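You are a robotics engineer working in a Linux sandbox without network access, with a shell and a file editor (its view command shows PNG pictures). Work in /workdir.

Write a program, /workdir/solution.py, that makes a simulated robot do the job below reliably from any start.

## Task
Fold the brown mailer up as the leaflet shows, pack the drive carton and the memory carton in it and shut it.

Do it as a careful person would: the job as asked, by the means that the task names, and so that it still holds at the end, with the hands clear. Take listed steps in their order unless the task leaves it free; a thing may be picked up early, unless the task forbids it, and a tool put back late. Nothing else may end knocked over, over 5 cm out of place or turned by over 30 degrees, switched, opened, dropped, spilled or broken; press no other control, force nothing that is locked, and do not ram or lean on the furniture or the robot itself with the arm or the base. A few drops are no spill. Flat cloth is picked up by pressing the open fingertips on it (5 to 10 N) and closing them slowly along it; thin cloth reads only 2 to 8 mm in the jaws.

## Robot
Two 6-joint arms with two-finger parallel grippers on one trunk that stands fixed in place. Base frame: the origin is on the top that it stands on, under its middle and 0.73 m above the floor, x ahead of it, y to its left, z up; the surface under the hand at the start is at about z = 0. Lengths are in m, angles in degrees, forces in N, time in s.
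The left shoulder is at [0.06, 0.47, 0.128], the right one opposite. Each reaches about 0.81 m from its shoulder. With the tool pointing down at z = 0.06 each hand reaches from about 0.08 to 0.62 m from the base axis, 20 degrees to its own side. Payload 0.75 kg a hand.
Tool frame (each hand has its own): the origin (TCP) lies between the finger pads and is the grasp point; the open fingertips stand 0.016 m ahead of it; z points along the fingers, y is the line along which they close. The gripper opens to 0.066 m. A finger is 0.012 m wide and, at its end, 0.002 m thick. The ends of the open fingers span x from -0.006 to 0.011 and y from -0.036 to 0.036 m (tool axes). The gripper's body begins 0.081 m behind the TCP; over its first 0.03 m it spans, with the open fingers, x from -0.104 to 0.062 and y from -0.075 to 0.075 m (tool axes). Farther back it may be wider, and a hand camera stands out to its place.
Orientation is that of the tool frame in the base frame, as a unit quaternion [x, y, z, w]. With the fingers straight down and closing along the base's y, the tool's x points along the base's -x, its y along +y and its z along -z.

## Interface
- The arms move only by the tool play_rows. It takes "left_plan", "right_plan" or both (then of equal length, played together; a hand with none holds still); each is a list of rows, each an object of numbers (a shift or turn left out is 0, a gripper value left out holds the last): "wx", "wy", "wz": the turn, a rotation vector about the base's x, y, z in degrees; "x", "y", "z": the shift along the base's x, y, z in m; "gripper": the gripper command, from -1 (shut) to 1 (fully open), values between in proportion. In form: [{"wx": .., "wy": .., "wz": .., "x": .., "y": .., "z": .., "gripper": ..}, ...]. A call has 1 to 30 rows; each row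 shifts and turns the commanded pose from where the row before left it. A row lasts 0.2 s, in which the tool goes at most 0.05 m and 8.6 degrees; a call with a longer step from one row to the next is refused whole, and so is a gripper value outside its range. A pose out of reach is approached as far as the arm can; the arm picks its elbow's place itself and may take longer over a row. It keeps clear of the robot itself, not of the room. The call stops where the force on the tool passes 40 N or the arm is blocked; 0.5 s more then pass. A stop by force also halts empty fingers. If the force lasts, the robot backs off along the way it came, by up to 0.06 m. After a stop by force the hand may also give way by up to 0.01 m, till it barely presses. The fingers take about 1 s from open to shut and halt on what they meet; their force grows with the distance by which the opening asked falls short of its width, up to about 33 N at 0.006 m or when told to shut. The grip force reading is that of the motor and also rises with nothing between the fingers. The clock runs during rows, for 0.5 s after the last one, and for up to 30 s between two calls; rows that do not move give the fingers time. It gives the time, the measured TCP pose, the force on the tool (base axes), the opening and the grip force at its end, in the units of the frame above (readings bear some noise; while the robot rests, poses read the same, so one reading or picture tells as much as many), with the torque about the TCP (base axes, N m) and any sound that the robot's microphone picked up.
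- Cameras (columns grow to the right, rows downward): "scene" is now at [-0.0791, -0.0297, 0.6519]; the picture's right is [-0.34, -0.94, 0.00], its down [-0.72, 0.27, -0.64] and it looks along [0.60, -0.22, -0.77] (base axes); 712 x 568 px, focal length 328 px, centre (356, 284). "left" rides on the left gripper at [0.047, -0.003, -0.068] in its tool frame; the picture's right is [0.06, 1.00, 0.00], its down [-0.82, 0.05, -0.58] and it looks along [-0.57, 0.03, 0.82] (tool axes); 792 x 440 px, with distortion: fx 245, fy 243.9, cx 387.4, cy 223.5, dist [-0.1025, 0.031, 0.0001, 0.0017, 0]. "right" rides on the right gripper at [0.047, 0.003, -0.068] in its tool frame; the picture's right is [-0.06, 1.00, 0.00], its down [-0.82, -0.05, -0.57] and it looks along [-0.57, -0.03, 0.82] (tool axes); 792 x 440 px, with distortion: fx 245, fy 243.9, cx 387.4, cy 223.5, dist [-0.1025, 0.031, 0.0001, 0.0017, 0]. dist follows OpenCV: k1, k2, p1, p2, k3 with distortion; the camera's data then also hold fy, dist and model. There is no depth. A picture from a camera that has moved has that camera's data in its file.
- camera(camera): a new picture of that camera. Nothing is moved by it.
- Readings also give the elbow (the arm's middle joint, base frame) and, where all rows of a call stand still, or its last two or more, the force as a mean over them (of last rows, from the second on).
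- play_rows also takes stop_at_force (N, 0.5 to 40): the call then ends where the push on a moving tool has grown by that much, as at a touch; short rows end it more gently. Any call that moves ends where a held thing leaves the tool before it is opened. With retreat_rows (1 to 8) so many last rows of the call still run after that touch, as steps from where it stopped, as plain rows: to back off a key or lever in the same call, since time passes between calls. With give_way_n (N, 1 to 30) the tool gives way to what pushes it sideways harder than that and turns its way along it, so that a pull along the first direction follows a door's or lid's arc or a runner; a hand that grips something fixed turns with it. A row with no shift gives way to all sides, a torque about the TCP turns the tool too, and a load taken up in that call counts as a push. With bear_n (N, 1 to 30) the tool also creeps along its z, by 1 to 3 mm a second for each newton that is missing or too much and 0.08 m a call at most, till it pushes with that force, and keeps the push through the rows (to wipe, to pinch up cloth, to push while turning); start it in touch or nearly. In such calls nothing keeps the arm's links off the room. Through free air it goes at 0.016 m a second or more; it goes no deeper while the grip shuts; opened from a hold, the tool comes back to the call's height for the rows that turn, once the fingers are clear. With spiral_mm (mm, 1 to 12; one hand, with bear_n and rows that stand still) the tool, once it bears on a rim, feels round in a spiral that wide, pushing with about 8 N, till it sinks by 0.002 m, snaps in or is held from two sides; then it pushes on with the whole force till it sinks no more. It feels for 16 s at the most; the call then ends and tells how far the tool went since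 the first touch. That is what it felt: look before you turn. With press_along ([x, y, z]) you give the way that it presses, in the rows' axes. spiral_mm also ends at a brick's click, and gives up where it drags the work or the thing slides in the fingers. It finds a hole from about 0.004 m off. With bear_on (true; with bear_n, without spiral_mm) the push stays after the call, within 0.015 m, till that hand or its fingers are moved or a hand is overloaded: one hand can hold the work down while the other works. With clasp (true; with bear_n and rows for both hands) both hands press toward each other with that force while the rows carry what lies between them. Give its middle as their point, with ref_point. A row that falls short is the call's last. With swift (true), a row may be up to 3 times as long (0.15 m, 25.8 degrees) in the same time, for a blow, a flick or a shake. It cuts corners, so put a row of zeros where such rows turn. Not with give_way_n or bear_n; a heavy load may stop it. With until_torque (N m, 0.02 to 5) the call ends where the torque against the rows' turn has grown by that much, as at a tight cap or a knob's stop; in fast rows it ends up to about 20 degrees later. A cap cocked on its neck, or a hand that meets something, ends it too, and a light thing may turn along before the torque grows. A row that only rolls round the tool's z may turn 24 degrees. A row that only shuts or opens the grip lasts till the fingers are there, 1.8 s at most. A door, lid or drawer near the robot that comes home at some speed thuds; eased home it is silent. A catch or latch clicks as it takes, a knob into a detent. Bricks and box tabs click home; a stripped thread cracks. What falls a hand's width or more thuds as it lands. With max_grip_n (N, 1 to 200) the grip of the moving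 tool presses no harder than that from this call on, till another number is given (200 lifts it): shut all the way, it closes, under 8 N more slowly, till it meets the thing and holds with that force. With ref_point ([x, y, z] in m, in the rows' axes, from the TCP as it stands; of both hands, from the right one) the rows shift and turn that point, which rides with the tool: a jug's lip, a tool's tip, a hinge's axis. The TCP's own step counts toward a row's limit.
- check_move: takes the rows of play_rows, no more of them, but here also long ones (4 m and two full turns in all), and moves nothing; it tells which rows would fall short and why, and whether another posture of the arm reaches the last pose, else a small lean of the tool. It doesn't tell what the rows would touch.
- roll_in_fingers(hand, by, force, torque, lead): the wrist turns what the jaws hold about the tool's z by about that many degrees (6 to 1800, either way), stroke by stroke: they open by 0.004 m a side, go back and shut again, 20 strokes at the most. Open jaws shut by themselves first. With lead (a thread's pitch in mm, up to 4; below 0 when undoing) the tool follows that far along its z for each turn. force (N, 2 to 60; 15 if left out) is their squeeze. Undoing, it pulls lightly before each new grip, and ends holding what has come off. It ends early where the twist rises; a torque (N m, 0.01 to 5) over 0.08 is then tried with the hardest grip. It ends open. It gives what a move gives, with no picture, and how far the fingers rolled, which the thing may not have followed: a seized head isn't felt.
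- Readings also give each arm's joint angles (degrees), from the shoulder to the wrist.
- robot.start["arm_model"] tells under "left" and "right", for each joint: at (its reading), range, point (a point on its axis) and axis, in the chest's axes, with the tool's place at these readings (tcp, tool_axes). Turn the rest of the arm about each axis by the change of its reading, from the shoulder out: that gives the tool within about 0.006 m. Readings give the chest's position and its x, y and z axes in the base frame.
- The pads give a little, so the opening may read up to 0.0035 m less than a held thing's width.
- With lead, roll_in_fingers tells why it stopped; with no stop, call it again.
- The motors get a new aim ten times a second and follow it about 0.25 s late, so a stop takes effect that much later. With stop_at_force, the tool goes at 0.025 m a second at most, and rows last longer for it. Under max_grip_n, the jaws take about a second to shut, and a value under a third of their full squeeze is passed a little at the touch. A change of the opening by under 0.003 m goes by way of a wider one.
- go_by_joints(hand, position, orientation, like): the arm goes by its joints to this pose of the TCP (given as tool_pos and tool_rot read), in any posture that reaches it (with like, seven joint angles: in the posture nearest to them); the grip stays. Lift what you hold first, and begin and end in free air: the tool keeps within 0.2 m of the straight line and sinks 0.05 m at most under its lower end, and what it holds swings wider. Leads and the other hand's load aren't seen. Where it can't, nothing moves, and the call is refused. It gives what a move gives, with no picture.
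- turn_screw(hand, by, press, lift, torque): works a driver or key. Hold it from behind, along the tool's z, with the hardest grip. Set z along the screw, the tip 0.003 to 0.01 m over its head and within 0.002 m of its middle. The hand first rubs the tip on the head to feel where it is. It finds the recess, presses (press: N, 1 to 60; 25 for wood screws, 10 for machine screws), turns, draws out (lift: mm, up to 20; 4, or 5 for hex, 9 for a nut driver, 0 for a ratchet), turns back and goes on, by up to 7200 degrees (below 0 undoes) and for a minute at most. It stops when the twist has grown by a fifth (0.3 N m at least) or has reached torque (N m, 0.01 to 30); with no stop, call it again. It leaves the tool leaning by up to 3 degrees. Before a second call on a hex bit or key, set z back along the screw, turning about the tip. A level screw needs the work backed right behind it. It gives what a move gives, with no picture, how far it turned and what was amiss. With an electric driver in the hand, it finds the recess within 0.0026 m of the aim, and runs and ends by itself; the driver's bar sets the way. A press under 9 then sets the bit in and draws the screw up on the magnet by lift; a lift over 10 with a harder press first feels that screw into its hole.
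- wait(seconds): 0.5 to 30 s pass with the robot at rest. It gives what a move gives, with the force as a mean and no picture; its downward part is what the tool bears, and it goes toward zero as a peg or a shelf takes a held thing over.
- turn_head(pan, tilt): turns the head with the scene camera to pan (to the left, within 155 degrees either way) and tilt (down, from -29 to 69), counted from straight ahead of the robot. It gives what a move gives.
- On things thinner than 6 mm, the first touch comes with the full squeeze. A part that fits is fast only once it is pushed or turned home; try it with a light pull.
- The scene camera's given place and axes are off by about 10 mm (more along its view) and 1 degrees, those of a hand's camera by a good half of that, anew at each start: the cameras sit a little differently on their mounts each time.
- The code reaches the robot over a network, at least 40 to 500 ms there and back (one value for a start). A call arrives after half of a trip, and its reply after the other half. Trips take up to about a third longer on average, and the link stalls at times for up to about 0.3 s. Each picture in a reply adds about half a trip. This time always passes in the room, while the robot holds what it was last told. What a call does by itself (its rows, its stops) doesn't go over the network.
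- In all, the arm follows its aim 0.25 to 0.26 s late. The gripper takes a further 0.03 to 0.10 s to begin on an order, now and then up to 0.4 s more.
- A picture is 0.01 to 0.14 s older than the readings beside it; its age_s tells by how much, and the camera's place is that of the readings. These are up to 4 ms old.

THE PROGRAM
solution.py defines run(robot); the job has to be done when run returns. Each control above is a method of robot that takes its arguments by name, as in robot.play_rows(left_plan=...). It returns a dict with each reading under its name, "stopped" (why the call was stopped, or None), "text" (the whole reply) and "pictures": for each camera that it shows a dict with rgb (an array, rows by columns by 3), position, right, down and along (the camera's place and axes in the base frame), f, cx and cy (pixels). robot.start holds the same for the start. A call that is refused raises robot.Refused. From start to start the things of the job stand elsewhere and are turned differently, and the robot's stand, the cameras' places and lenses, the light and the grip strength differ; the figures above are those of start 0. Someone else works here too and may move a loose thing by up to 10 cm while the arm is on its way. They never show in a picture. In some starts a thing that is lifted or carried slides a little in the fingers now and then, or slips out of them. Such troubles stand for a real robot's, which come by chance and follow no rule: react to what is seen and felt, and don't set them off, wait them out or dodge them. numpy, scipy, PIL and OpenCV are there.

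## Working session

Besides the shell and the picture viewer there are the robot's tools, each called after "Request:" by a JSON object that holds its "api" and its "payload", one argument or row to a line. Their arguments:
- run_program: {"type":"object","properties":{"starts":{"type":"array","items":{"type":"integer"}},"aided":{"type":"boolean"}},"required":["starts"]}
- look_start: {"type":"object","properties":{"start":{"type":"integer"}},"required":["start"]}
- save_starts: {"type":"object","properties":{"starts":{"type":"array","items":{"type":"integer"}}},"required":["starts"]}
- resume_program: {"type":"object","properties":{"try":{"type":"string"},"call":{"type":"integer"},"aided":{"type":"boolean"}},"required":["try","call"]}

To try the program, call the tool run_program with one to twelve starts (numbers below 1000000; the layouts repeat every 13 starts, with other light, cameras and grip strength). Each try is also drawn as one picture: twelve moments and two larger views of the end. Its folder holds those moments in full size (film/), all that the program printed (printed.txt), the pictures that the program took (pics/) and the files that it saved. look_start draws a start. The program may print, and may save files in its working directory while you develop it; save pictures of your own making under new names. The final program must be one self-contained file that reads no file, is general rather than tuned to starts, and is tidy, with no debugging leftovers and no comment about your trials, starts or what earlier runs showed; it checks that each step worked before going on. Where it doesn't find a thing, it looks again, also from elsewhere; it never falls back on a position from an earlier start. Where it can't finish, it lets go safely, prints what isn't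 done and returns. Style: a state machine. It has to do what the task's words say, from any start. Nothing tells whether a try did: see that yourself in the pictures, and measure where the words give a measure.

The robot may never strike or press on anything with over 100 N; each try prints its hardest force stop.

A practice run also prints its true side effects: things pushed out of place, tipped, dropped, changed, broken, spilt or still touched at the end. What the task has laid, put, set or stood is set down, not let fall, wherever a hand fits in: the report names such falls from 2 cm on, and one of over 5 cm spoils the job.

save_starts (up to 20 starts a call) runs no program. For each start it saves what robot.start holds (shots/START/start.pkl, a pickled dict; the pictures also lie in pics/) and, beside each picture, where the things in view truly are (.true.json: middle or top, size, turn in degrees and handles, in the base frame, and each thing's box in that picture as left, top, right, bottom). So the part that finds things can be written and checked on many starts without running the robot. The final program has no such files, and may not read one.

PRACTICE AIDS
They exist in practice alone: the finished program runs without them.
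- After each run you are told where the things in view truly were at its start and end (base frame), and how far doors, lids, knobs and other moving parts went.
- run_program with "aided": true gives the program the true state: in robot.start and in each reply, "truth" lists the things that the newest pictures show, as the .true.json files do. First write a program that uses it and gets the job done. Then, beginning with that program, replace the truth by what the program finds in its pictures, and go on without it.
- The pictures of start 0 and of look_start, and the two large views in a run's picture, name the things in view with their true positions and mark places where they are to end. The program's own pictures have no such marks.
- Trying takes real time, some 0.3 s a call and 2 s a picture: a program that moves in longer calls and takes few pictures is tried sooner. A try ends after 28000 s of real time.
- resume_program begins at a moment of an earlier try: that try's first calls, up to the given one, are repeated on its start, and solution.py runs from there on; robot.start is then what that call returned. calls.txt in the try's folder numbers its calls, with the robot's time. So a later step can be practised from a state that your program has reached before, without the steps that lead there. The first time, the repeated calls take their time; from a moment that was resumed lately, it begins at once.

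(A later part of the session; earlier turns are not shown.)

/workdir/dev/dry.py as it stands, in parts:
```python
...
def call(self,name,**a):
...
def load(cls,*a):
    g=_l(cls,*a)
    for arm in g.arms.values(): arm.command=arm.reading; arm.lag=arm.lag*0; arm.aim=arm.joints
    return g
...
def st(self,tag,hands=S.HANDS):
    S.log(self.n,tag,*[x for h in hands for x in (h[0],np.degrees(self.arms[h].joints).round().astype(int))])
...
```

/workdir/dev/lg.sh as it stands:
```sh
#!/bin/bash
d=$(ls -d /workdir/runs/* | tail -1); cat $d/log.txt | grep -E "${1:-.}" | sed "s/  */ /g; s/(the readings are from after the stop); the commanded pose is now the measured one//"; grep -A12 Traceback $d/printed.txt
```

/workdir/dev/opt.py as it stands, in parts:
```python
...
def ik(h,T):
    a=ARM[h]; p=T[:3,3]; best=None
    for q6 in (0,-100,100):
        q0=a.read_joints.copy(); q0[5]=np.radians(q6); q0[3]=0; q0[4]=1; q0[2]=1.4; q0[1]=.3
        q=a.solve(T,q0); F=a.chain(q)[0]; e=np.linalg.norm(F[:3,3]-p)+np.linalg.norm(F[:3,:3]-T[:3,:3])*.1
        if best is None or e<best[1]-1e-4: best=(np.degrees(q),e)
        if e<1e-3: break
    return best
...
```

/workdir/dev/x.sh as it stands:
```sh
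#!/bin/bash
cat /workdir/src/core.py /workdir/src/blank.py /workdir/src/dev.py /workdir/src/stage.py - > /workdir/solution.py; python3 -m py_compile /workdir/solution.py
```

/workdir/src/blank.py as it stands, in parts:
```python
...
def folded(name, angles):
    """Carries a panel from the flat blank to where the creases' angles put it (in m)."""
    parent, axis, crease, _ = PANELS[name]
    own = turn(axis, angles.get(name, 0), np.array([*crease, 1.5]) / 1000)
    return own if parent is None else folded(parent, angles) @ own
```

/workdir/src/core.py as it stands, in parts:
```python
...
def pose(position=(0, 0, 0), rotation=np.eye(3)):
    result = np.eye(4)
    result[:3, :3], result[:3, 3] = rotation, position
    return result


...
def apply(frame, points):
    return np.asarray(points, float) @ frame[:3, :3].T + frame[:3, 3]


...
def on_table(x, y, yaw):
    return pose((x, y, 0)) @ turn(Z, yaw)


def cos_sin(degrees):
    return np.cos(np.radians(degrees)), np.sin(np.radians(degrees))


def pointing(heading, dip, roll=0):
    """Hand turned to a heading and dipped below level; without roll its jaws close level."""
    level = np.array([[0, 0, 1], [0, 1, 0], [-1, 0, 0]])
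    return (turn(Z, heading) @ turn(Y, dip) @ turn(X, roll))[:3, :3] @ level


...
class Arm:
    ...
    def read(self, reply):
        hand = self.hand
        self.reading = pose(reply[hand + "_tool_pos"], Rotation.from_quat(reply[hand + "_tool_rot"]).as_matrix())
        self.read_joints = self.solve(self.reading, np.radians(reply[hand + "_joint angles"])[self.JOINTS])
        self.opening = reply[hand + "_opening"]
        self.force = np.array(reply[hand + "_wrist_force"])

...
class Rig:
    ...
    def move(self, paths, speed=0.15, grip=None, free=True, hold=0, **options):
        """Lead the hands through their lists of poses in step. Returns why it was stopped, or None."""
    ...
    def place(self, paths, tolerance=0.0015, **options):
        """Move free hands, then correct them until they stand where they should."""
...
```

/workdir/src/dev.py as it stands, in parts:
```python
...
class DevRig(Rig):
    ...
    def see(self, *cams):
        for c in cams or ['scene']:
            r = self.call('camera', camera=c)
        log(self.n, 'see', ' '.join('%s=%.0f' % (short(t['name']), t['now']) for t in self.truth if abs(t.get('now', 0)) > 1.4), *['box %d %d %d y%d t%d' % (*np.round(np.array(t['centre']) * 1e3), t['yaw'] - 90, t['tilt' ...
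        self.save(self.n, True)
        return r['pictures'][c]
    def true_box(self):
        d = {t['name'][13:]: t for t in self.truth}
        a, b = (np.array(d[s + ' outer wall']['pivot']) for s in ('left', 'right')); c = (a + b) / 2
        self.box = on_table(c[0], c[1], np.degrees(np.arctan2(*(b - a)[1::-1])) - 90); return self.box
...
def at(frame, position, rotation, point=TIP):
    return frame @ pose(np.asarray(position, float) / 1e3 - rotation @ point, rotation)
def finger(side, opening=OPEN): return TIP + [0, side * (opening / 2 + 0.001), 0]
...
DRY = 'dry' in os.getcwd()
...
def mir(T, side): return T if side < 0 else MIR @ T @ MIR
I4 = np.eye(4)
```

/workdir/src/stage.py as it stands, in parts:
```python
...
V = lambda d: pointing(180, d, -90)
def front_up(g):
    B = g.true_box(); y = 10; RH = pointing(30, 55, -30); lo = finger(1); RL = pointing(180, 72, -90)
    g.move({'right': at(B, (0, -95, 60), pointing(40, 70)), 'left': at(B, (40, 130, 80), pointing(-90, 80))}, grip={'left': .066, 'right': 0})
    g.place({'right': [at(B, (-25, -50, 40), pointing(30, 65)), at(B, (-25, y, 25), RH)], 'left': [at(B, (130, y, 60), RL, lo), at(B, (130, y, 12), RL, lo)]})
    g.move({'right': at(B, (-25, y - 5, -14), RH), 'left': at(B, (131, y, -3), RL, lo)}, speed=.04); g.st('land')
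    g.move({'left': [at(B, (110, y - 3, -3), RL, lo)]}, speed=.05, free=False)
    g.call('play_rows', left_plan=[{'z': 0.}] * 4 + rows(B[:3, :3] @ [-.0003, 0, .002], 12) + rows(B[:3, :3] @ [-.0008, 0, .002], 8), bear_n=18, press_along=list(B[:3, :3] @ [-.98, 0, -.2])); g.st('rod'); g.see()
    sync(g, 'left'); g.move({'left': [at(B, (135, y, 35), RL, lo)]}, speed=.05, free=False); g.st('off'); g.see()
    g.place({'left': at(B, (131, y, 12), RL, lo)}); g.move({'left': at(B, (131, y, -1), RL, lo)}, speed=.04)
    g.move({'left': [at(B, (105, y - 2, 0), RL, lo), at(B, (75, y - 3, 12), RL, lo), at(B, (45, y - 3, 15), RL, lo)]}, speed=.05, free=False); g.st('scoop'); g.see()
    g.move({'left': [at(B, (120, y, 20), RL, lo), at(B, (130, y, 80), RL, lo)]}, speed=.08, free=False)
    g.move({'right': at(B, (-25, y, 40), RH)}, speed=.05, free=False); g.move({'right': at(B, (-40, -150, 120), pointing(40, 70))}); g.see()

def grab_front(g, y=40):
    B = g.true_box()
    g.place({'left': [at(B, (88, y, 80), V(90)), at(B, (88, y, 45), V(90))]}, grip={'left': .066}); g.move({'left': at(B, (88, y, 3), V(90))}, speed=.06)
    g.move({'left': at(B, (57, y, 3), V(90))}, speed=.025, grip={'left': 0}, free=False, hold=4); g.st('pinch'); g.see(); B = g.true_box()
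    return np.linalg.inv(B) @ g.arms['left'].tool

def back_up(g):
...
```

```bash
cd /workdir; dev/lg.sh
```

```text
3 see box 331 2 2 y-8 t0
9 see box 263 65 2 y10 t0
16 land L [99.7 7.6 15.2] e [ 1. -2.4 7.7] F [-9 15 1] o65.9 R [-22.1 9.1 6.2] e [ 2.9 4.1 20.2] F [-1 5 18] o0.0
18 rod L [ 5.6 6.7 24.9] e [-72.1 -0.3 17.4] F [ 16 -16 -14] o64.1 R [-27.6 13.5 6.4] e [-2.6 8.5 20.4] F [-6 3 17] o0.0
19 see box 254 72 2 y12 t0
20 off L [90.4 2.2 78.1] e [-12.3 -7.8 32.6] F [-12 16 -4] o65.8 R [-27.9 13.7 6.3] e [-2.9 8.7 20.3] F [-5 2 17] o0.0
21 see box 254 72 2 y12 t0
26 scoop L [14.8 6.4 20.8] e [ 2.2 -0.6 -4.7] F [ 9 -17 -3] o66.3 R [-28.4 13.8 6.4] e [-3.4 8.8 20.4] F [-5 1 17] o0.0
27 see box 252 73 2 y12 t0
31 see box 253 72 2 y12 t0
36 pinch L [57.1 41.9 3.8] e [0.1 1.9 0.8] F [ 8 -12 0] o0.0 R [ -40.3 -159.9 123.1] e [-4.2 -2.3 3.1] F [ 6 9 -2] o0.0
37 see box 219 61 2 y13 t0
39 see box 227 61 2 y12 t0
39 moved L [199.1 3.6 -0.3] e [-8.1 2.7 -4.2] F [-13 16 3] o0.0 R [ -12.9 -154.9 123.3] e [-4.5 -2.8 3.3] F [ 5 8 -2] o0.0
45 hold L [201. 3.4 -0.3] e [-6.3 2.5 -4.1] F [-8 9 5] o0.0 R [-109.2 -74.4 7.3] e [ 2.8 7.6 19.3] F [-5 -4 27] o0.0
46 see box 230 68 2 y11 t0
47 J50 L [18.3 -5.3 84.7] e [ 1.5 -8.7 -6.9] F [ 0 1 -8] o0.0 R [-109.1 -74.3 7.2] e [ 2.9 7.7 19.2] F [-5 -6 27] o0.0
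48 see box 230 68 2 y11 t0
49 J100 L [-77.6 -7.2 109. ] e [ 0.8 -10.6 -2.5] F [ 1 5 -5] o0.0 R [-109.1 -74.2 7.2] e [ 2.9 7.8 19.2] F [-5 -6 26] o0.0
50 see box 230 68 2 y11 t0
51 J115 L [-105.4 -7.7 95.4] e [ -1.6 -11.1 -1.9] F [2 3 3] o0.0 R [-109. -74.2 7.2] e [ 3. 7.8 19.2] F [-4 -5 26] o0.0
52 see box 230 68 2 y11 t0
53 !! ["left hand out of reach, approached as far as the arm can: row 4 (row 4: the arm would meet the robot's body; short by 0.003 m and 0.0 degrees)"]
53 J125 L [-120. -10. 91.6] e [0. 0. 0.] F [ 5 15 -1] o0.0 R [-109. -74.1 7.2] e [ 3. 7.9 19.2] F [-4 -6 26] o0.0
54 see box 230 68 2 y11 t0
55 right off L [-120.5 -10.9 91.5] e [-0.4 -0.8 -0.1] F [ 4 10 0] o0.0 R [-149.6 -228.2 94. ] e [0.4 1.8 4. ] F [ 0 14 -2] o0.0
56 see box 226 59 2 y11 t0
57 !! ["left hand out of reach, approached as far as the arm can: row 1 (row 1: the arm would meet the robot's body; short by 0.037 m and 5.0 degrees)"]
57 J135 L [-120.6 -11. 91.5] e [0. 0. 0.] F [3 9 1] o0.0
58 see box 226 59 2 y11 t0
59 !! ["left hand out of reach, approached as far as the arm can: row 1 (row 1: the arm would meet the robot's body; short by 0.037 m and 6.0 degrees)"]
59 J145 L [-120.6 -11.1 91.5] e [0. 0. 0.] F [ 3 10 0] o0.0
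60 see box 226 59 2 y11 t0
62 see box 226 59 2 y11 t0
63 !! ["left hand out of reach, approached as far as the arm can: row 1 (row 1: the arm would meet the robot's body; short by 0.032 m and 7.0 degrees)"]
63 J90 L [-121.1 -12. 90. ] e [0. 0. 0.] F [2 3 0] o0.0
64 see box 226 59 2 y11 t0
65 J45 L [35.1 4.9 55.4] e [ 13.5 1.5 -26.4] F [ 0 -2 6] o0.0
66 see box 226 59 2 y11 t0
67 !! stopped in row 6 (left hand): the force on the tool passed its limit at 44 N  []
67 J0 L [69. 3.8 3.9] e [0. 0. 0.] F [-1 5 -1] o0.0
68 see box 230 54 2 y11 t0
```

```bash
cd /workdir; head -8 runs/023_start8/log.txt | sed 's/  */ /g'; dev/m.py - 3 0.9 s1~4:130,130,560,500
```

```text
75 land L [-21.4 -52.3 8.8] e [ 3.6 -7.3 22.8] F [-3 -2 20] o0.1 R [ 96.4 -49.5 10.8] e [-2.3 0.6 3.3] F [ 1 6 10] o65.5
76 see box 256 -6 2 y-17 t0
76 CHECKPOINT a
79 see box 256 -7 2 y-17 t0
tip [123.3 -43.2 0.2] [25.3 22.2 1.3] [0.2]
82 see F=3 box 255 -7 2 y-17 t0
tip [122.3 -43.5 2.9] [ 8.7 -10.2 -8.1] [2.9]
85 see F=4 box 255 -7 2 y-17 t0
(1161, 333)
```

```bash
cd /workdir; cat dev/fr1.py | head -40; cat dev/fr2.py | head -50
```

```text
import kin,pickle,numpy as np,sys
from scipy.spatial.transform import Rotation as Rot
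np.set_printoptions(precision=2,suppress=True,linewidth=220)
import cv2
D={}
for run in ('011_start8','011_start10'):
  recs=pickle.load(open(f'../runs/{run}/recs.pkl','rb')); rows=[r for r in recs if r[0]=='rows']
  for h in ('left','right'):
    out=[]; prev=None
    for a,b in zip(rows[:-1],rows[1:]):
        c0,c1=a[3][h],b[3][h]   # cmd before call a, cmd after call a
        q=np.array(a[1][h+'_joint angles'])[kin.IDX]
        if prev is not None and np.linalg.norm(c1[0]-c0[0])>1e-6:
            p=np.array(a[1][h+'_tool_pos']); R=Rot.from_quat(a[1][h+'_tool_rot']).as_matrix()
            qr,_=kin.ik(h,p,R,q); qc,_=kin.ik(h,*c1,q); q0,_=kin.ik(h,*c0,prev)
            out.append((qr,qr-qc,qc-q0,p-c1[0],qr-q))
        prev=q
    D[run,h]=out
pickle.dump(D,open('fr1.pkl','wb'))
for o in D['011_start8','left']: print(o[0].round(),o[1],o[2].round(),(o[3]*1e3).round(1))
print(np.array([o[4] for o in D['011_start8','left']]).mean(0),np.array([o[4] for o in D['011_start8','left']]).std(0))
import kin,pickle,numpy as np
from scipy.spatial.transform import Rotation as Rot
np.set_printoptions(precision=2,suppress=True,linewidth=220)
D=pickle.load(open('fr1.pkl','rb'))
def grav(h,q):
    tp,tR,pts=kin.fk(h,q,True); ax=[]
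    for k in range(6):
        d=np.zeros(6); d[k]=.01; ax.append(Rot.from_matrix(kin.fk(h,q+d)[1]@tR.T).as_rotvec()/np.radians(.01))
    ms=[(1,.8,(pts[1]+pts[2])/2+0*tp),(2,.75,pts[2]+.55*(pts[4]-pts[2])),(4,.12,pts[4]+.03*tR[:,2]),(5,.65,tp+tR@[0.008,0,-.105])]
    return np.array([sum(ax[k]@np.cross(c-pts[k],[0,0,-9.8*m]) for j,m,c in ms if j>=k) for k in range(6)])
for (run,h),o in D.items():
    q,e,d=[np.array([x[i] for x in o]) for i in range(3)]; G=np.array([grav(h,x) for x in q])
    print(run,h)
    for j in range(6):
        A=np.c_[q[:,0]*0+1,-np.tanh(d[:,j]/1.),G[:,j]-G[:,j].mean()]; x=np.linalg.lstsq(A,e[:,j],rcond=None)[0]
        A2=np.c_[A,d[:,j]/10]; x2=np.linalg.lstsq(A2,e[:,j],rcond=None)[0]
        print('  ',j,x,'G',G[:,j].mean().round(2),'res',(A@x-e[:,j]).std().round(2),'raw',e[:,j].std().round(2),'|',x2,(A2@x2-e[:,j]).std().round(2))
```

```bash
cd /workdir/dev; python3 fr2.py | cut -d'|' -f1
```

```text
011_start8 left
   0 [ 5.25e-01  1.77e-01 -1.15e+09] G 0.0 res 0.19 raw 0.24 
   1 [-0.21  0.87  0.14] G 5.69 res 0.49 raw 0.87 
   2 [ 0.62  0.66 -1.26] G 3.29 res 0.51 raw 0.77 
   3 [-1.02  0.03  1.31] G -0.23 res 0.5 raw 0.52 
   4 [0.02 0.04 2.65] G -0.01 res 0.58 raw 0.63 
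   5 [  1.05   0.1  -18.97] G -0.01 res 0.47 raw 0.52 
011_start8 right
   0 [1.50e-02 1.50e-01 5.93e+09] G -0.0 res 0.22 raw 0.26 
   1 [0.2  0.94 0.18] G 5.41 res 0.64 raw 1.06 
   2 [ 0.71  0.71 -0.76] G 3.31 res 0.5 raw 0.88 
   3 [-0.77  0.28 -1.45] G -0.29 res 0.6 raw 0.65 
   4 [-0.04  0.32  1.2 ] G -0.02 res 0.4 raw 0.59 
   5 [  0.43   0.17 -18.94] G -0.01 res 0.58 raw 0.67 
011_start10 left
   0 [1.06e-01 1.77e-01 6.41e+08] G -0.0 res 0.38 raw 0.41 
   1 [-1.08  0.91  0.07] G 5.63 res 0.55 raw 0.97 
   2 [ 0.73  0.76 -0.94] G 3.32 res 0.57 raw 0.87 
   3 [-0.25  0.23 -0.25] G -0.24 res 0.76 raw 0.78 
   4 [0.19 0.23 1.97] G -0.0 res 0.65 raw 0.71 
   5 [ 0.58  0.1  -0.63] G -0.01 res 0.69 raw 0.69 
011_start10 right
   0 [      -0.04        0.16 71513195.43] G -0.0 res 0.28 raw 0.32 
   1 [-0.28  0.88  0.14] G 5.38 res 0.53 raw 0.94 
   2 [ 0.88  0.66 -0.78] G 3.32 res 0.47 raw 0.82 
   3 [-0.64  0.28 -3.18] G -0.29 res 1.02 raw 1.09 
   4 [-0.16  0.33  1.28] G -0.02 res 0.41 raw 0.61 
   5 [  0.63   0.03 -21.39] G -0.01 res 1.0 raw 1.04 
```

```bash
cd /workdir; sed -i "s/'left': at(B, (131, y, -3), RL, lo)}, speed=.04); g.st('land')/'left': at(B, (131, y, -10), RL, lo)}, speed=.04); g.st('land')/; s/at(B, (110, y - 3, -3), RL, lo)\]}, speed=.05, free=False)/at(B, (110, y - 3, -8), RL, lo)]}, speed=.05, free=False); g.st('edge')/; s/\[-.0003, 0, .002\], 12)/[-.0003, 0, .002], 14)/; s/at(B, (131, y, -1), RL, lo)}, speed=.04)/at(B, (131, y, -7), RL, lo)}, speed=.04)/; s/at(B, (105, y - 2, 0), RL, lo)/at(B, (105, y - 2, -3), RL, lo)/" src/stage.py
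dev/x.sh <<'E'
def run(robot):
    g=DevRig.load(robot,29,9)
    front_up(g)
    if not DRY and [t['now'] for t in g.truth if t['name'].endswith('front wall')][0]<20: return
    back_up(g)
E
python3 dev/dry.py
```

```text
11 WARN gap 3
18 WARN gap 19
19 WARN left limit [ 48.  65.  15.  12. 110. -47.]
26 WARN gap 3
27 WARN gap 6
28 WARN gap 15
29 WARN gap 12
35 WARN right body low 10
40 WARN gap 20
```

Request:
{"api": "resume_program", "payload": {
  "try": "runs/029_start8",
  "call": 9,
  "aided": true
}}

```text
start 8: the program ran to its end; ended at 50 s after 23 calls; force stops 0; side effects: none; picture: runs/030_start8/film.png
truly, at the start (base frame, m): brown mailer middle [0.331, 0.002, 0.002], turned 82.0 degrees; drive carton middle [0.315, -0.391, 0.013], turned 81.0 degrees; brown mailer inside top [0.327, 0.003, 0.003], turned 82.0 degrees; memory carton middle [0.216, -0.375, 0.013], turned 81.0 degrees; order tray middle [0.266, -0.383, 0.006], turned 81.0 degrees; brown mailer right inner wall middle [0.357, 0.2, 0.002], turned to 0.0 degrees (shut 90.0, open 0.0); brown mailer left inner wall middle [0.304, -0.195, 0.002], turned to 0.0 degrees (shut 90.0, open 0.0); brown mailer left wall top middle [0.309, -0.161, 0.002], turned to 0.0 degrees (shut 90.0, open 0.0); brown mailer right wall top middle [0.353, 0.166, 0.002], turned to 0.0 degrees (shut 90.0, open 0.0); brown mailer left outer wall middle [0.313, -0.127, 0.002], turned to -0.0 degrees (shut 90.0, open 0.0); brown mailer right outer wall middle [0.348, 0.131, 0.002], turned to -0.0 degrees (shut 90.0, open 0.0); brown mailer left front ear middle [0.403, -0.13, 0.002], turned to -0.0 degrees (shut 90.0, open 0.0); brown mailer right front ear middle [0.435, 0.11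, 0.002], turned to -0.0 degrees (shut 90.0, open 0.0); brown mailer right back ear middle [0.259, 0.134, 0.002], turned to 0.0 degrees (shut 90.0, open 0.0); brown mailer left back ear middle [0.226, -0.106, 0.002], turned to 0.0 degrees (shut 90.0, open 0.0)
truly, at the end (base frame, m): brown mailer middle [0.228, 0.063, 0.002], turned 100.0 degrees; drive carton middle [0.315, -0.391, 0.013], turned 81.0 degrees; brown mailer inside top [0.224, 0.063, 0.003], turned 100.0 degrees; memory carton middle [0.216, -0.375, 0.013], turned 81.0 degrees; brown mailer front wall middle [0.317, 0.079, 0.003], turned to 2.4 degrees (shut 90.0, open 0.0); brown mailer left wall top middle [0.256, -0.099, 0.002], turned to -0.1 degrees (shut 90.0, open 0.0); brown mailer left outer wall middle [0.25, -0.065, 0.002], turned to 0.0 degrees (shut 90.0, open 0.0); brown mailer left inner wall middle [0.262, -0.133, 0.002], turned to 0.0 degrees (shut 90.0, open 0.0); brown mailer left front ear middle [0.336, -0.041, 0.003], turned to 0.0 degrees (shut 90.0, open 0.0); brown mailer left back ear middle [0.161, -0.071, 0.002], turned to 0.4 degrees (shut 90.0, open 0.0); brown mailer right front ear middle [0.295, 0.198, 0.003], turned to 0.1 degrees (shut 90.0, open 0.0); brown mailer right outer wall middle [0.206, 0.191, 0.002], turned to 0.0 degrees (shut 90.0, open 0.0); brown mailer back wall middle [0.139, 0.048, 0.002], turned to 0.0 degrees (shut 90.0, open 0.0); brown mailer left lid wing middle [0.069, -0.076, 0.002], turned to 0.3 degrees (shut 90.0, open 0.0); brown mailer right wall top middle [0.2, 0.226, 0.002], turned to 0.0 degrees (shut 90.0, open 0.0); brown mailer right inner wall middle [0.194, 0.26, 0.002], turned to -0.0 degrees (shut 90.0, open 0.0)
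truly, parts that move: brown mailer right inner wall turns from 90 (shut) to 0 (open) degrees: 0 at the start, -0.1 to 0 on the way, -0 at the end; brown mailer left inner wall turns from 90 (shut) to 0 (open) degrees: 0 at the start, 0 to 0 on the way, 0 at the end; brown mailer left wall top turns from 90 (shut) to 0 (open) degrees: 0 at the start, -0.1 to 0 on the way, -0.1 at the end; brown mailer right wall top turns from 90 (shut) to 0 (open) degrees: 0 at the start, -0.1 to 0 on the way, 0 at the end; brown mailer left outer wall turns from 90 (shut) to 0 (open) degrees: -0 at the start, -0 to 0.3 on the way, 0 at the end; brown mailer right outer wall turns from 90 (shut) to 0 (open) degrees: -0 at the start, -0 to 1 on the way, 0 at the end; brown mailer left front ear turns from 90 (shut) to 0 (open) degrees: -0 at the start, -0 to -0 on the way, 0 at the end; brown mailer right front ear turns from 90 (shut) to 0 (open) degrees: -0 at the start, -0 to 0.1 on the way, 0.1 at the end
```

```bash
cd /workdir; dev/lg.sh
```

```text
16 land L [98.7 9.7 9.8] e [ 0.1 -0.3 9.3] F [ 6 -4 20] o64.6 R [-21.9 10.6 6.3] e [ 3.1 5.6 20.3] F [-1 5 17] o0.1
17 edge L [90. 8.1 10. ] e [12.4 1.1 7.5] F [ 17 -12 7] o66.0 R [-21.7 10.7 6.2] e [ 3.3 5.7 20.2] F [-2 3 17] o0.1
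18 rod L [ 3.6 7.2 23.6] e [-74.1 0.2 21.1] F [ 18 -19 -6] o64.5 R [-29.4 15.2 6.4] e [-4.4 10.2 20.4] F [-8 -2 17] o0.1
19 see box 247 71 2 y11 t0
20 off L [86.3 2.9 62.9] e [-16.3 -7.1 17.4] F [-11 15 -2] o66.0 R [-29.3 15.2 6.3] e [-4.3 10.2 20.3] F [-7 -3 16] o0.1
21 see box 247 72 2 y11 t0
27 scoop L [41. 13.6 22.5] e [28.3 6.6 -3. ] F [ 27 -18 -4] o66.0 R [-33. 17.3 6.9] e [-8. 12.3 20.9] F [-13 -6 25] o0.1
28 see F=15 box 224 69 2 y11 t0
32 see F=2 box 228 63 2 y10 t0
```

```bash
cd /workdir; python3 - <<'E'
s=open('src/stage.py').read()
a=s.index('def front_up'); b=s.index('def grab_front')
s=s[:a]+'''def ang(g, name): return [t['now'] for t in g.truth if t['name'].endswith(name)][0] if not DRY else 40
def front_up(g, pre=40, depth=26, dip=72):
    B = g.true_box(); y = 10; RH = pointing(30, 55, -30); lo = finger(1); RL = pointing(180, dip, -90)
    g.move({'right': at(B, (-40, -95, 60), pointing(40, 70)), 'left': at(B, (70, 130, 80), pointing(-90, 80))}, grip={'left': .066, 'right': 0})
    g.move({'right': at(B, (-45, -50, 40), pointing(30, 65)), 'left': at(B, (130, y, 60), RL, lo)})
    for attempt in range(3):
        g.place({'right': at(B, (-40, y, 22), RH), 'left': [at(B, (132, y, 40), RL, lo), at(B, (132, y, 12), RL, lo)]}, tolerance=.003)
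        g.move({'right': at(B, (-40, y - 8, -depth), RH), 'left': at(B, (132, y, -9), RL, lo)}, speed=.04); g.st('land')
        H = at(B, (-30, y - 8, -depth), RH)
        g.move({'left': at(B, (122 - pre, y, -7), RL, lo), 'right': H}, speed=.04, free=False); g.st('edge'); g.see()
        def P(a, pre): c, s = cos_sin(a); return at(B, (59 + 63 * c - pre, y, 63 * s), RL, lo)
        for a in (10, 20, 35):
            g.move({'left': P(a, pre + 3)}, speed=.03, free=False); g.st('rod%d' % a, ['left']); g.see()
        g.move({'left': [at(B, (135, y, 45), RL, lo), at(B, (135, y, 70), RL, lo)]}, speed=.06, free=False)
        g.move({'right': at(B, (-40, y, 22), RH)}, speed=.06, free=False); g.see(); B = g.true_box()
        if ang(g, 'front wall') > 25: break
    g.move({'right': at(B, (-40, -150, 120), pointing(40, 70))}); g.see()

'''+s[b:]
open('src/stage.py','w').write(s)
E
dev/x.sh <<'E'
def run(robot):
    g=DevRig.load(robot,29,9)
    front_up(g)
    if ang(g,'front wall')<20: return
    back_up(g)
E
python3 dev/dry.py
```

```text
10 WARN gap 15
12 WARN gap 14
17 WARN right body low 4
18 WARN left limit [ 51.  69.  12.  14. 108. -44.] right body low 4
19 WARN gap 13
20 WARN gap 14
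21 WARN left limit [ 52.  66.  14.  14. 111. -42.] gap 16
22 WARN gap 12
30 WARN right body low 10
35 WARN gap 20
```

Request:
{"api": "resume_program", "payload": {
  "try": "runs/029_start8",
  "call": 9,
  "aided": true
}}

```text
start 8: the program ran to its end; ended at 71 s after 49 calls; force stops 3, the hardest at 40 N; side effects: none; picture: runs/031_start8/film.png
truly, at the start (base frame, m): brown mailer middle [0.331, 0.002, 0.002], turned 82.0 degrees; drive carton middle [0.315, -0.391, 0.013], turned 81.0 degrees; brown mailer inside top [0.327, 0.003, 0.003], turned 82.0 degrees; memory carton middle [0.216, -0.375, 0.013], turned 81.0 degrees; order tray middle [0.266, -0.383, 0.006], turned 81.0 degrees; brown mailer right inner wall middle [0.357, 0.2, 0.002], turned to 0.0 degrees (shut 90.0, open 0.0); brown mailer left inner wall middle [0.304, -0.195, 0.002], turned to 0.0 degrees (shut 90.0, open 0.0); brown mailer left wall top middle [0.309, -0.161, 0.002], turned to 0.0 degrees (shut 90.0, open 0.0); brown mailer right wall top middle [0.353, 0.166, 0.002], turned to 0.0 degrees (shut 90.0, open 0.0); brown mailer left outer wall middle [0.313, -0.127, 0.002], turned to -0.0 degrees (shut 90.0, open 0.0); brown mailer right outer wall middle [0.348, 0.131, 0.002], turned to -0.0 degrees (shut 90.0, open 0.0); brown mailer left front ear middle [0.403, -0.13, 0.002], turned to -0.0 degrees (shut 90.0, open 0.0); brown mailer right front ear middle [0.435, 0.11, 0.002], turned to -0.0 degrees (shut 90.0, open 0.0); brown mailer right back ear middle [0.259, 0.134, 0.002], turned to 0.0 degrees (shut 90.0, open 0.0); brown mailer left back ear middle [0.226, -0.106, 0.002], turned to 0.0 degrees (shut 90.0, open 0.0)
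truly, at the end (base frame, m): brown mailer middle [0.263, 0.082, 0.002], turned 103.0 degrees; drive carton middle [0.315, -0.391, 0.013], turned 81.0 degrees; brown mailer inside top [0.26, 0.081, 0.003], turned 103.0 degrees; memory carton middle [0.216, -0.375, 0.013], turned 81.0 degrees; brown mailer front wall middle [0.351, 0.103, 0.002], turned to 0.1 degrees (shut 90.0, open 0.0); brown mailer left outer wall middle [0.294, -0.045, 0.002], turned to 0.1 degrees (shut 90.0, open 0.0); brown mailer left wall top middle [0.302, -0.079, 0.002], turned to -0.0 degrees (shut 90.0, open 0.0); brown mailer left back ear middle [0.205, -0.057, 0.002], turned to 0.5 degrees (shut 90.0, open 0.0); brown mailer left inner wall middle [0.31, -0.112, 0.002], turned to -0.1 degrees (shut 90.0, open 0.0); brown mailer right front ear middle [0.322, 0.22, 0.002], turned to 0.1 degrees (shut 90.0, open 0.0); brown mailer left front ear middle [0.378, -0.015, 0.002], turned to 0.2 degrees (shut 90.0, open 0.0); brown mailer left lid wing middle [0.114, -0.068, 0.002], turned to 0.3 degrees (shut 90.0, open 0.0); brown mailer right outer wall middle [0.233, 0.208, 0.002], turned to 0.0 degrees (shut 90.0, open 0.0); brown mailer back wall middle [0.175, 0.061, 0.002], turned to 0.0 degrees (shut 90.0, open 0.0); brown mailer right wall top middle [0.225, 0.242, 0.002], turned to -0.1 degrees (shut 90.0, open 0.0); brown mailer lid middle [0.089, 0.04, 0.002], turned to -0.1 degrees (shut 90.0, open 0.0)
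truly, parts that move: brown mailer right inner wall turns from 90 (shut) to 0 (open) degrees: 0 at the start, 0 to 0 on the way, 0 at the end; brown mailer left inner wall turns from 90 (shut) to 0 (open) degrees: 0 at the start, -0.1 to 0 on the way, -0.1 at the end; brown mailer left wall top turns from 90 (shut) to 0 (open) degrees: 0 at the start, 0 to 0 on the way, -0 at the end; brown mailer right wall top turns from 90 (shut) to 0 (open) degrees: 0 at the start, -0.2 to 0 on the way, -0.1 at the end; brown mailer left outer wall turns from 90 (shut) to 0 (open) degrees: -0 at the start, -0 to 0.8 on the way, 0.1 at the end; brown mailer right outer wall turns from 90 (shut) to 0 (open) degrees: -0 at the start, -0 to 0.1 on the way, 0 at the end; brown mailer left front ear turns from 90 (shut) to 0 (open) degrees: -0 at the start, -0 to 0.3 on the way, 0.2 at the end; brown mailer right front ear turns from 90 (shut) to 0 (open) degrees: -0 at the start, -0 to 0.1 on the way, 0.1 at the end
```

```bash
cd /workdir; dev/lg.sh
```

```text
15 land L [100.1 10.6 10.4] e [0.4 0.6 8.9] F [0 2 6] o66.2 R [-35.8 9.7 6.3] e [ 4.2 7.7 32.3] F [-4 5 29] o0.1
16 !! stopped in row 6 (right hand): the force on the tool passed its limit at 40 N  []
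16 edge L [83.6 12.4 14.7] e [0. 0. 0.] F [-10 15 1] o66.2 R [-32.2 13.5 7.9] e [0. 0. 0.] F [2 6 0] o0.1
17 see box 265 76 2 y11 t0
18 rod10 L [47.9 7.3 26.7] e [ 2.2 -2.7 5.2] F [ 10 -17 -3] o66.2
19 see box 265 76 2 y11 t0
20 rod20 L [45.3 5.7 38.8] e [ 2.5 -4.3 6.7] F [ 0 0 -7] o66.2
21 see box 265 76 2 y11 t0
22 rod35 L [39.3 4.1 55.4] e [ 4.1 -5.9 8.7] F [ 7 -12 -3] o66.2
23 see box 265 76 2 y11 t0
26 see box 264 76 2 y11 t0
31 land L [100.6 10.6 9.7] e [0.9 0.6 8.2] F [ 6 -8 16] o65.0 R [-37.1 12. 6.5] e [ 2.9 10. 32.5] F [-2 6 28] o0.1
32 edge L [78.9 16.8 9.4] e [29.2 6.8 5.9] F [ 29 -15 -1] o66.1 R [-38. 18.7 6.7] e [-8. 16.7 32.7] F [-15 -19 23] o0.1
33 see box 262 89 2 y12 t0
34 !! stopped in row 3 (right hand): the force on the tool passed its limit at 40 N  []
34 rod10 L [78.1 16.1 12.5] e [0. 0. 0.] F [ 4 -6 4] o66.0
35 see box 259 90 2 y13 t0
36 rod20 L [43.8 10.2 34.5] e [0.9 0.2 2.5] F [ 3 -5 -8] o66.0
37 see box 259 90 2 y13 t0
38 rod35 L [37.4 9.7 51.1] e [ 2.1 -0.3 4.4] F [ 8 -14 -4] o66.0
39 see box 259 90 2 y13 t0
42 see box 259 89 2 y13 t0
45 land L [100.4 12. 9.5] e [0.8 1.9 8. ] F [ 6 -6 20] o65.0 R [-39. 9.2 6.4] e [ 1. 7.2 32.4] F [-4 5 29] o0.1
46 !! stopped in row 7 (right hand): the force on the tool passed its limit at 40 N  []
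46 edge L [79.7 14.3 12.6] e [0. 0. 0.] F [-9 13 0] o66.1 R [-38.2 16.6 6.8] e [0. 0. 0.] F [-1 2 1] o0.1
47 see box 256 100 2 y14 t0
48 rod10 L [44.6 11.3 15.5] e [-1.1 1.3 -6. ] F [ 8 -13 -5] o66.1
49 see box 256 100 2 y14 t0
50 rod20 L [41.9 8.7 27.9] e [-1. -1.3 -4.1] F [-1 1 -9] o66.1
51 see box 256 100 2 y14 t0
52 rod35 L [35.8 8.4 42.9] e [ 0.5 -1.6 -3.8] F [ 0 -1 -8] o66.1
53 see box 256 100 2 y14 t0
56 see box 262 93 2 y14 t0
58 see box 263 82 2 y13 t0
```

```bash
cd /workdir; python3 - <<'E'
s=open('src/stage.py').read()
a=s.index('def front_up'); b=s.index('def grab_front')
s=s[:a]+'''def front_up(g, pre=22, dip=64):
    B = g.true_box(); RH = pointing(35, 55, -30); lo = finger(1); RL = pointing(-149, dip, -90); n = np.array([*cos_sin(31), 0]); E = np.array([112., 137, 0])
    g.move({'right': at(B, (-40, -95, 60), pointing(40, 70)), 'left': at(B, (70, 170, 80), pointing(-120, 75, -45))}, grip={'left': .066, 'right': 0})
    g.move({'right': at(B, (-40, 0, 40), RH), 'left': at(B, E + 12 * n + 50 * Z, RL, lo)})
    g.place({'right': at(B, (-35, 40, 22), RH), 'left': at(B, E + 10 * n + 12 * Z, RL, lo)}, tolerance=.003)
    g.move({'right': at(B, (-35, 35, -14), RH), 'left': at(B, E + 10 * n - 8 * Z, RL, lo)}, speed=.04); g.st('land')
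    g.move({'left': at(B, E - pre * n - 6 * Z, RL, lo)}, speed=.04, free=False); g.st('edge'); g.see('left', 'scene')
    for a in (15, 30, 45):
        p = apply(folded(('front ear', 1), {('front ear', 1): a, 'front': a / 4}), E / 1e3) * 1e3
        g.move({'left': at(B, p - pre * n, RL, lo)}, speed=.03, free=False); g.st('rod%d' % a, ['left']); g.see('left', 'scene')
    g.move({'left': at(B, E + 20 * n + 35 * Z, RL, lo)}, speed=.06, free=False); g.see(); B = g.true_box()
    E = np.array([120., 120, 0])
    g.place({'left': at(B, E + 16 * n + 12 * Z, RL, lo)}, tolerance=.003); g.move({'left': at(B, E + 14 * n - 5 * Z, RL, lo)}, speed=.04)
    for p in ((105, 108, -2), (85, 88, 3), (62, 68, 12), (40, 62, 18)):
        g.move({'left': at(B, p, RL, lo)}, speed=.05, free=False); g.st('scoop'); g.see('left', 'scene')
    g.move({'left': [at(B, (125, 100, 20), RL, lo), at(B, (145, 110, 90), RL, lo)]}, speed=.08, free=False)
    g.move({'right': at(B, (-35, 30, 40), RH)}, speed=.06, free=False); g.move({'right': at(B, (-40, -150, 120), pointing(40, 70))}); g.see()

'''+s[b:]
open('src/stage.py','w').write(s)
E
dev/x.sh <<'E'
def run(robot):
    g=DevRig.load(robot,29,9)
    front_up(g)
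    if ang(g,'front wall')<25: return
    back_up(g)
E
python3 dev/dry.py v | head -22
```

```text
13 land l [ 34  53  49  22  93 -34] r [ 74  37  87 -42  38  46]
14 edge l [ 37  48  58  22  88 -33] r [ 74  37  87 -42  38  46]
15 rod15 l [ 37  47  56  22  90 -32]
16 rod30 l [ 38  46  55  23  92 -31]
17 rod45 l [ 38  45  54  23  94 -29]
21 scoop l [ 38  53  47  23  93 -30] r [ 74  37  87 -42  38  46]
22 scoop l [ 41  51  51  23  91 -28] r [ 74  37  87 -42  38  46]
23 scoop l [ 44  48  54  24  89 -26] r [ 74  37  87 -42  38  46]
24 WARN gap 19
24 scoop l [ 46  44  60  24  86 -25] r [ 74  37  87 -42  38  46]
30 pinch l [ 53  47  57   0  76 -45] r [ 62  -2 113 -12  52  36]
31 moved l [ 48  36  77   0  67 -45] r [ 62  -2 113 -12  52  36]
33 WARN right body low 10
33 hold l [ 48  36  77   0  67 -45] r [ 85  27 109 -62  38 136]
34 J50 l [ 51  25  78   0  77 -42] r [ 85  27 109 -62  38 136]
35 J100 l [ 64  11  95  -5  72 -28] r [ 85  27 109 -62  38 136]
36 J115 l [ 72   8 104 -16  64 -15] r [ 85  27 109 -62  38 136]
37 J125 l [ 78   7 109 -24  61  -4] r [ 85  27 109 -62  38 136]
38 WARN gap 20
38 right off l [ 78   7 109 -24  61  -4] r [ 92 -10 136 -52  48 129]
39 J135 l [ 84   8 113 -35  60   9]
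40 J145 l [ 91  11 117 -47  61  25]
```

Request:
{"api": "resume_program", "payload": {
  "try": "runs/029_start8",
  "call": 9,
  "aided": true
}}

```text
start 8: the program ran to its end; ended at 51 s after 40 calls; force stops 0; side effects: none; picture: runs/032_start8/film.png
truly, at the start (base frame, m): brown mailer middle [0.331, 0.002, 0.002], turned 82.0 degrees; drive carton middle [0.315, -0.391, 0.013], turned 81.0 degrees; brown mailer inside top [0.327, 0.003, 0.003], turned 82.0 degrees; memory carton middle [0.216, -0.375, 0.013], turned 81.0 degrees; order tray middle [0.266, -0.383, 0.006], turned 81.0 degrees; brown mailer right inner wall middle [0.357, 0.2, 0.002], turned to 0.0 degrees (shut 90.0, open 0.0); brown mailer left inner wall middle [0.304, -0.195, 0.002], turned to 0.0 degrees (shut 90.0, open 0.0); brown mailer left wall top middle [0.309, -0.161, 0.002], turned to 0.0 degrees (shut 90.0, open 0.0); brown mailer right wall top middle [0.353, 0.166, 0.002], turned to 0.0 degrees (shut 90.0, open 0.0); brown mailer left outer wall middle [0.313, -0.127, 0.002], turned to -0.0 degrees (shut 90.0, open 0.0); brown mailer right outer wall middle [0.348, 0.131, 0.002], turned to -0.0 degrees (shut 90.0, open 0.0); brown mailer left front ear middle [0.403, -0.13, 0.002], turned to -0.0 degrees (shut 90.0, open 0.0); brown mailer right front ear middle [0.435, 0.11, 0.002], turned to -0.0 degrees (shut 90.0, open 0.0); brown mailer right back ear middle [0.259, 0.134, 0.002], turned to 0.0 degrees (shut 90.0, open 0.0); brown mailer left back ear middle [0.226, -0.106, 0.002], turned to 0.0 degrees (shut 90.0, open 0.0)
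truly, at the end (base frame, m): brown mailer middle [0.252, 0.051, 0.002], turned 90.0 degrees; drive carton middle [0.315, -0.391, 0.013], turned 81.0 degrees; brown mailer inside top [0.248, 0.051, 0.003], turned 90.0 degrees; memory carton middle [0.216, -0.375, 0.013], turned 81.0 degrees; brown mailer right front ear middle [0.341, 0.152, 0.027], turned to 77.4 degrees (shut 90.0, open 0.0); brown mailer left outer wall middle [0.252, -0.079, 0.002], turned to 0.1 degrees (shut 90.0, open 0.0); brown mailer left wall top middle [0.252, -0.113, 0.002], turned to -0.2 degrees (shut 90.0, open 0.0); brown mailer left inner wall middle [0.252, -0.148, 0.002], turned to -0.1 degrees (shut 90.0, open 0.0); brown mailer left back ear middle [0.163, -0.07, 0.002], turned to 0.0 degrees (shut 90.0, open 0.0); brown mailer left front ear middle [0.341, -0.07, 0.002], turned to 0.1 degrees (shut 90.0, open 0.0); brown mailer right outer wall middle [0.252, 0.181, 0.002], turned to 0.0 degrees (shut 90.0, open 0.0); brown mailer right wall top middle [0.252, 0.216, 0.002], turned to -0.0 degrees (shut 90.0, open 0.0); brown mailer front wall middle [0.342, 0.052, 0.002], turned to 0.1 degrees (shut 90.0, open 0.0); brown mailer right inner wall middle [0.252, 0.251, 0.002], turned to -0.0 degrees (shut 90.0, open 0.0); brown mailer back wall middle [0.161, 0.051, 0.002], turned to 0.0 degrees (shut 90.0, open 0.0); brown mailer left lid wing middle [0.072, -0.059, 0.002], turned to 0.2 degrees (shut 90.0, open 0.0)
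truly, parts that move: brown mailer right inner wall turns from 90 (shut) to 0 (open) degrees: 0 at the start, 0 to 0 on the way, -0 at the end; brown mailer left inner wall turns from 90 (shut) to 0 (open) degrees: 0 at the start, -0.1 to 0 on the way, -0.1 at the end; brown mailer left wall top turns from 90 (shut) to 0 (open) degrees: 0 at the start, -0.2 to 0 on the way, -0.2 at the end; brown mailer right wall top turns from 90 (shut) to 0 (open) degrees: 0 at the start, 0 to 0 on the way, -0 at the end; brown mailer left outer wall turns from 90 (shut) to 0 (open) degrees: -0 at the start, -0 to 0.4 on the way, 0.1 at the end; brown mailer right outer wall turns from 90 (shut) to 0 (open) degrees: -0 at the start, -0 to 0.4 on the way, 0 at the end; brown mailer left front ear turns from 90 (shut) to 0 (open) degrees: -0 at the start, -0 to 0.1 on the way, 0.1 at the end; brown mailer right front ear turns from 90 (shut) to 0 (open) degrees: -0 at the start, -0 to 149.7 on the way, 77.4 at the end
```

```bash
cd /workdir; dev/lg.sh
```

```text
17 land L [ 92.2 125.8 14.4] e [-2.1 -0.6 7.5] F [ 3 0 22] o64.5 R [-30.8 41.2 6.3] e [ 4.2 6.2 20.3] F [ 0 6 20] o0.1
18 edge L [ 88.3 121.3 13.9] e [21.4 11.4 5. ] F [27 4 6] o66.4 R [-30.8 41.2 6.3] e [ 4.2 6.2 20.3] F [-1 5 20] o0.1
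20 see box 265 69 2 y10 t0
21 rod15 L [ 84.9 120.7 27.6] e [18.7 11.8 -1.6] F [14 13 -7] o66.4
23 see l.fe=16 F=3 box 263 68 2 y11 t0
24 rod30 L [ 82.3 114.3 45.2] e [18.4 9.3 2.3] F [12 11 -2] o66.3
26 see l.fe=36 F=8 box 263 68 2 y11 t0
27 rod45 L [ 77.1 105.1 59.2] e [16.8 6.5 4.3] F [10 6 -2] o66.3
29 see l.fe=54 F=13 box 263 68 2 y11 t0
31 see l.fe=24 box 263 68 2 y11 t0
34 scoop L [86.3 98. 14.7] e [7.5 5.7 1.8] F [16 -4 5] o66.3 R [-32.7 38.6 6.4] e [ 2.6 6.7 20.4] F [-3 -1 17] o0.1
36 see l.fe=32 box 263 68 2 y11 t0
37 scoop L [79.9 81.7 18.3] e [21.1 9.4 0.4] F [12 10 -4] o66.4 R [-35. 39.4 6.5] e [ 0.4 7.5 20.5] F [-5 -3 19] o0.1
39 see l.fe=58 F=5 box 256 63 2 y7 t0
40 scoop L [41.8 54.6 24.3] e [ 6. 2.3 -2.6] F [ 2 4 -5] o66.3 R [-36.1 39.9 6.4] e [-0.8 8. 20.4] F [-4 -2 19] o0.1
42 see l.fe=150 box 250 57 2 y1 t0
43 scoop L [12.9 49.8 29. ] e [-1. 3.5 -3.9] F [ 9 -13 -4] o66.3 R [-36.1 39.9 6.4] e [-0.8 8. 20.4] F [-6 -3 20] o0.1
45 see l.fe=120 box 250 57 2 y1 t0
49 see l.fe=77 box 252 51 2 y0 t0
```

```bash
cd /workdir; python3 - <<'E'
s=open('src/stage.py').read()
a=s.index('def front_up'); b=s.index('def grab_front')
s=s[:a]+'''def front_up(g, pre=18, dip=64):
    B = g.true_box(); RH = pointing(40, 55, -30); lo = finger(1); RL = pointing(-149, dip, -90); n = np.array([*cos_sin(31), 0]); E = np.array([112., 137, 0]); EAR = ('front ear', 1)
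    g.move({'right': at(B, (-40, -95, 60), pointing(40, 70)), 'left': at(B, (70, 170, 80), pointing(-120, 75, -45))}, grip={'left': .066, 'right': 0})
    g.move({'right': at(B, (-20, -20, 40), RH), 'left': at(B, E + 12 * n + 50 * Z, RL, lo)})
    g.place({'right': at(B, (-5, 10, 22), RH), 'left': at(B, E + 10 * n + 12 * Z, RL, lo)}, tolerance=.003)
    g.move({'right': at(B, (-5, 5, -14), RH), 'left': at(B, E + 10 * n - 8 * Z, RL, lo)}, speed=.04); g.st('land')
    g.move({'left': at(B, E - pre * n - 6 * Z, RL, lo)}, speed=.04, free=False); g.st('edge')
    g.move({'left': [at(B, apply(folded(EAR, {EAR: a, 'front': a / 4}), E / 1e3) * 1e3 - pre * n, RL, lo) for a in (15, 30, 42)]}, speed=.03, free=False); g.st('rod', ['left']); g.see()
    g.move({'left': at(B, E + 20 * n + 35 * Z, RL, lo)}, speed=.06, free=False); g.see(); B = g.true_box()
    held = at(I4, (88, 105, 1.5), pointing(-115, 0, -90))
    P = lambda f: B @ folded(EAR, {EAR: 55, 'front': f}) @ held
    R = folded(EAR, {EAR: 55})[:3, :3] @ held[:3, :3]
    g.place({'left': [at(B, (112, 165, 30), R, lo), at(B, (105, 160, 8), R, lo)]}, tolerance=.003); g.st('before')
    g.move({'left': [at(B, (98, 140, 0), R, lo), at(B, (90, 110, 3), R, lo), at(B, (87, 102, 8), R, lo)]}, speed=.05); g.st('under'); g.see('left', 'scene')
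    g.move({'left': P(0)}, speed=.025, grip={'left': 0}, free=False, hold=4); g.st('ear'); g.see('left', 'scene')
    for f in (30, 60, 85):
        g.move({'left': [P(f - 15), P(f)]}, speed=.06, free=False); g.st('lift%d' % f); g.see()
    g.call('wait', seconds=3)
    g.move({'left': P(55)}, speed=.06, free=False); g.move({'left': P(55)}, grip={'left': .03}, free=False, hold=2)
    g.move({'left': P(55) @ pose((0, 0, -.07))}, speed=.08, free=False)
    g.move({'right': at(B, (-5, 0, 40), RH)}, speed=.06, free=False); g.move({'right': at(B, (-40, -150, 120), pointing(40, 70)), 'left': at(B, (80, 100, 120), V(90))}); g.see()

'''+s[b:]
open('src/stage.py','w').write(s)
E
dev/x.sh <<'E'
def run(robot):
    g=DevRig.load(robot,29,9)
    if DRY: g.box=on_table(.263,.065,10)
    front_up(g)
    if ang(g,'front wall')<25: return
    back_up(g)
E
python3 dev/dry.py v | head -22
```

```text
13 land l [ 30  22 106  28  64 -33] r [ 75  35  91 -34  26  23]
14 edge l [ 34  20 108  29  62 -31] r [ 75  35  91 -34  26  23]
15 rod l [ 36  16 105  27  68 -26]
17 before l [ 20  20 112  47  65  -5] r [ 75  35  91 -34  26  23]
18 under l [ 29  23 108  50  61   1] r [ 75  35  91 -34  26  23]
19 ear l [ 25  23 112  50  60  -5] r [ 75  35  91 -34  26  23]
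20 lift30 l [ 36   7 128  46  29  -8] r [ 75  35  91 -34  26  23]
21 WARN left pitch 1 gap 14
21 lift60 l [  55    0  142 -110   10  146] r [ 75  35  91 -34  26  23]
22 WARN left pitch 12 gap 3
22 lift85 l [  72    9  148 -121   46  161] r [ 75  35  91 -34  26  23]
24 WARN left pitch 2 gap 3
25 WARN left pitch 2 gap 18
26 WARN left pitch 3 gap 19
31 pinch l [ 55  25  96   0  59 -25] r [ 66   3 107  -7  51  20]
32 moved l [ 48  36  77   0  67 -45] r [ 66   3 107  -7  51  20]
34 WARN right body low 10
34 hold l [ 48  36  77   0  67 -45] r [ 85  27 109 -62  38 136]
35 J50 l [ 51  25  78   0  77 -42] r [ 85  27 109 -62  38 136]
36 J100 l [ 64  11  95  -5  72 -28] r [ 85  27 109 -62  38 136]
37 J115 l [ 72   8 104 -16  64 -15] r [ 85  27 109 -62  38 136]
38 J125 l [ 78   7 109 -24  61  -4] r [ 85  27 109 -62  38 136]
```

```bash
cd /workdir; cat > /tmp/b.py <<'E'
exec(open('/workdir/dev/opt.py').read())
EAR=('front ear',1)
for side,h in ((1,'left'),(-1,'right')):
 for bx in ((.26,.065,10),(.30,.06,0),(.33,.06,0),(.33,.06,15),(.26,.07,-10),(.30,.07,-15)):
  B=on_table(*bx); out=[]
  for phi,e1 in ((25,55),(25,75),(35,75)):
    held=at(I4,(88,105,1.5),pointing(-90-phi,0,-90)); Q=[]
    for f,e in ((0,55),(30,(55+e1)/2),(55,e1),(80,e1)):
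        T=B@mir(folded(EAR,{EAR:e,'front':f})@held,-side); q,err=ik(h,T); Q.append(q if err<1e-3 else q*np.nan)
    Q=np.array(Q); out.append('pitch %4.0f q4 %4.0f elbow %3.0f-%3.0f'%(Q[:,4].min(),np.abs(Q[:,3]).max(),Q[:,2].min(),Q[:,2].max()))
  print(h,bx,' | '.join(out))
E
python3 /tmp/b.py
```

```text
left (0.26, 0.065, 10) pitch  -39 q4   80 elbow 113-147 | pitch   31 q4   84 elbow 113-135 | pitch   33 q4   71 elbow 105-132
left (0.3, 0.06, 0) pitch  -29 q4   63 elbow  90-142 | pitch   23 q4  104 elbow  90-134 | pitch   30 q4   82 elbow  80-129
left (0.33, 0.06, 0) pitch  -27 q4   59 elbow  82-138 | pitch   23 q4  107 elbow  82-130 | pitch   27 q4   83 elbow  70-126
left (0.33, 0.06, 15) pitch    4 q4  122 elbow 103-140 | pitch   32 q4   85 elbow 103-127 | pitch   35 q4   70 elbow  94-124
left (0.26, 0.07, -10) pitch  -30 q4   70 elbow  88-146 | pitch   18 q4  118 elbow  88-140 | pitch   23 q4   94 elbow  78-135
left (0.3, 0.07, -15) pitch   25 q4  154 elbow  69-137 | pitch  -27 q4   43 elbow  69-135 | pitch   14 q4  103 elbow  54-130
right (0.26, 0.065, 10) pitch  -22 q4   42 elbow  61-121 | pitch   31 q4   92 elbow  61-112 | pitch   32 q4   68 elbow  43-107
right (0.3, 0.06, 0) pitch   11 q4  124 elbow  69-120 | pitch   35 q4   84 elbow  69-108 | pitch   38 q4   64 elbow  55-104
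right (0.33, 0.06, 0) pitch   14 q4  128 elbow  59-116 | pitch   35 q4   85 elbow  59-105 | pitch   36 q4   63 elbow  41-101
right (0.33, 0.06, 15) pitch  nan q4  nan elbow nan-nan | pitch  nan q4  nan elbow nan-nan | pitch  nan q4  nan elbow nan-nan
right (0.26, 0.07, -10) pitch   16 q4   98 elbow  93-119 | pitch   37 q4   71 elbow  93-104 | pitch   46 q4   59 elbow  85-101
right (0.3, 0.07, -15) pitch   18 q4   94 elbow  91-115 | pitch   38 q4   69 elbow  91- 99 | pitch   48 q4   57 elbow  83- 97
```

```bash
cd /workdir; sed -i "s/pointing(-115, 0, -90))/pointing(-120, 0, -90))/; s/P = lambda f: B @ folded(EAR, {EAR: 55, 'front': f}) @ held/P = lambda f: B @ folded(EAR, {EAR: min(80, 58 + f * .4), 'front': f}) @ held/; s/R = folded(EAR, {EAR: 55})/R = folded(EAR, {EAR: 58})/" src/stage.py solution.py; python3 dev/dry.py v | sed -n 4,16p
```

```text
17 before l [ 21  24 107  44  71  -1] r [ 75  35  91 -34  26  23]
18 under l [ 29  26 103  46  68   5] r [ 75  35  91 -34  26  23]
19 ear l [ 26  26 107  46  66   0] r [ 75  35  91 -34  26  23]
20 lift30 l [ 41  10 118  18  41  29] r [ 75  35  91 -34  26  23]
21 WARN gap 2
21 lift60 l [ 63   7 125 -43  38  98] r [ 75  35  91 -34  26  23]
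22 WARN gap 1
22 lift85 l [ 78  15 130 -77  55 138] r [ 75  35  91 -34  26  23]
24 WARN gap 2
25 WARN gap 6
26 WARN gap 2
27 WARN gap 2
28 WARN gap 2
```

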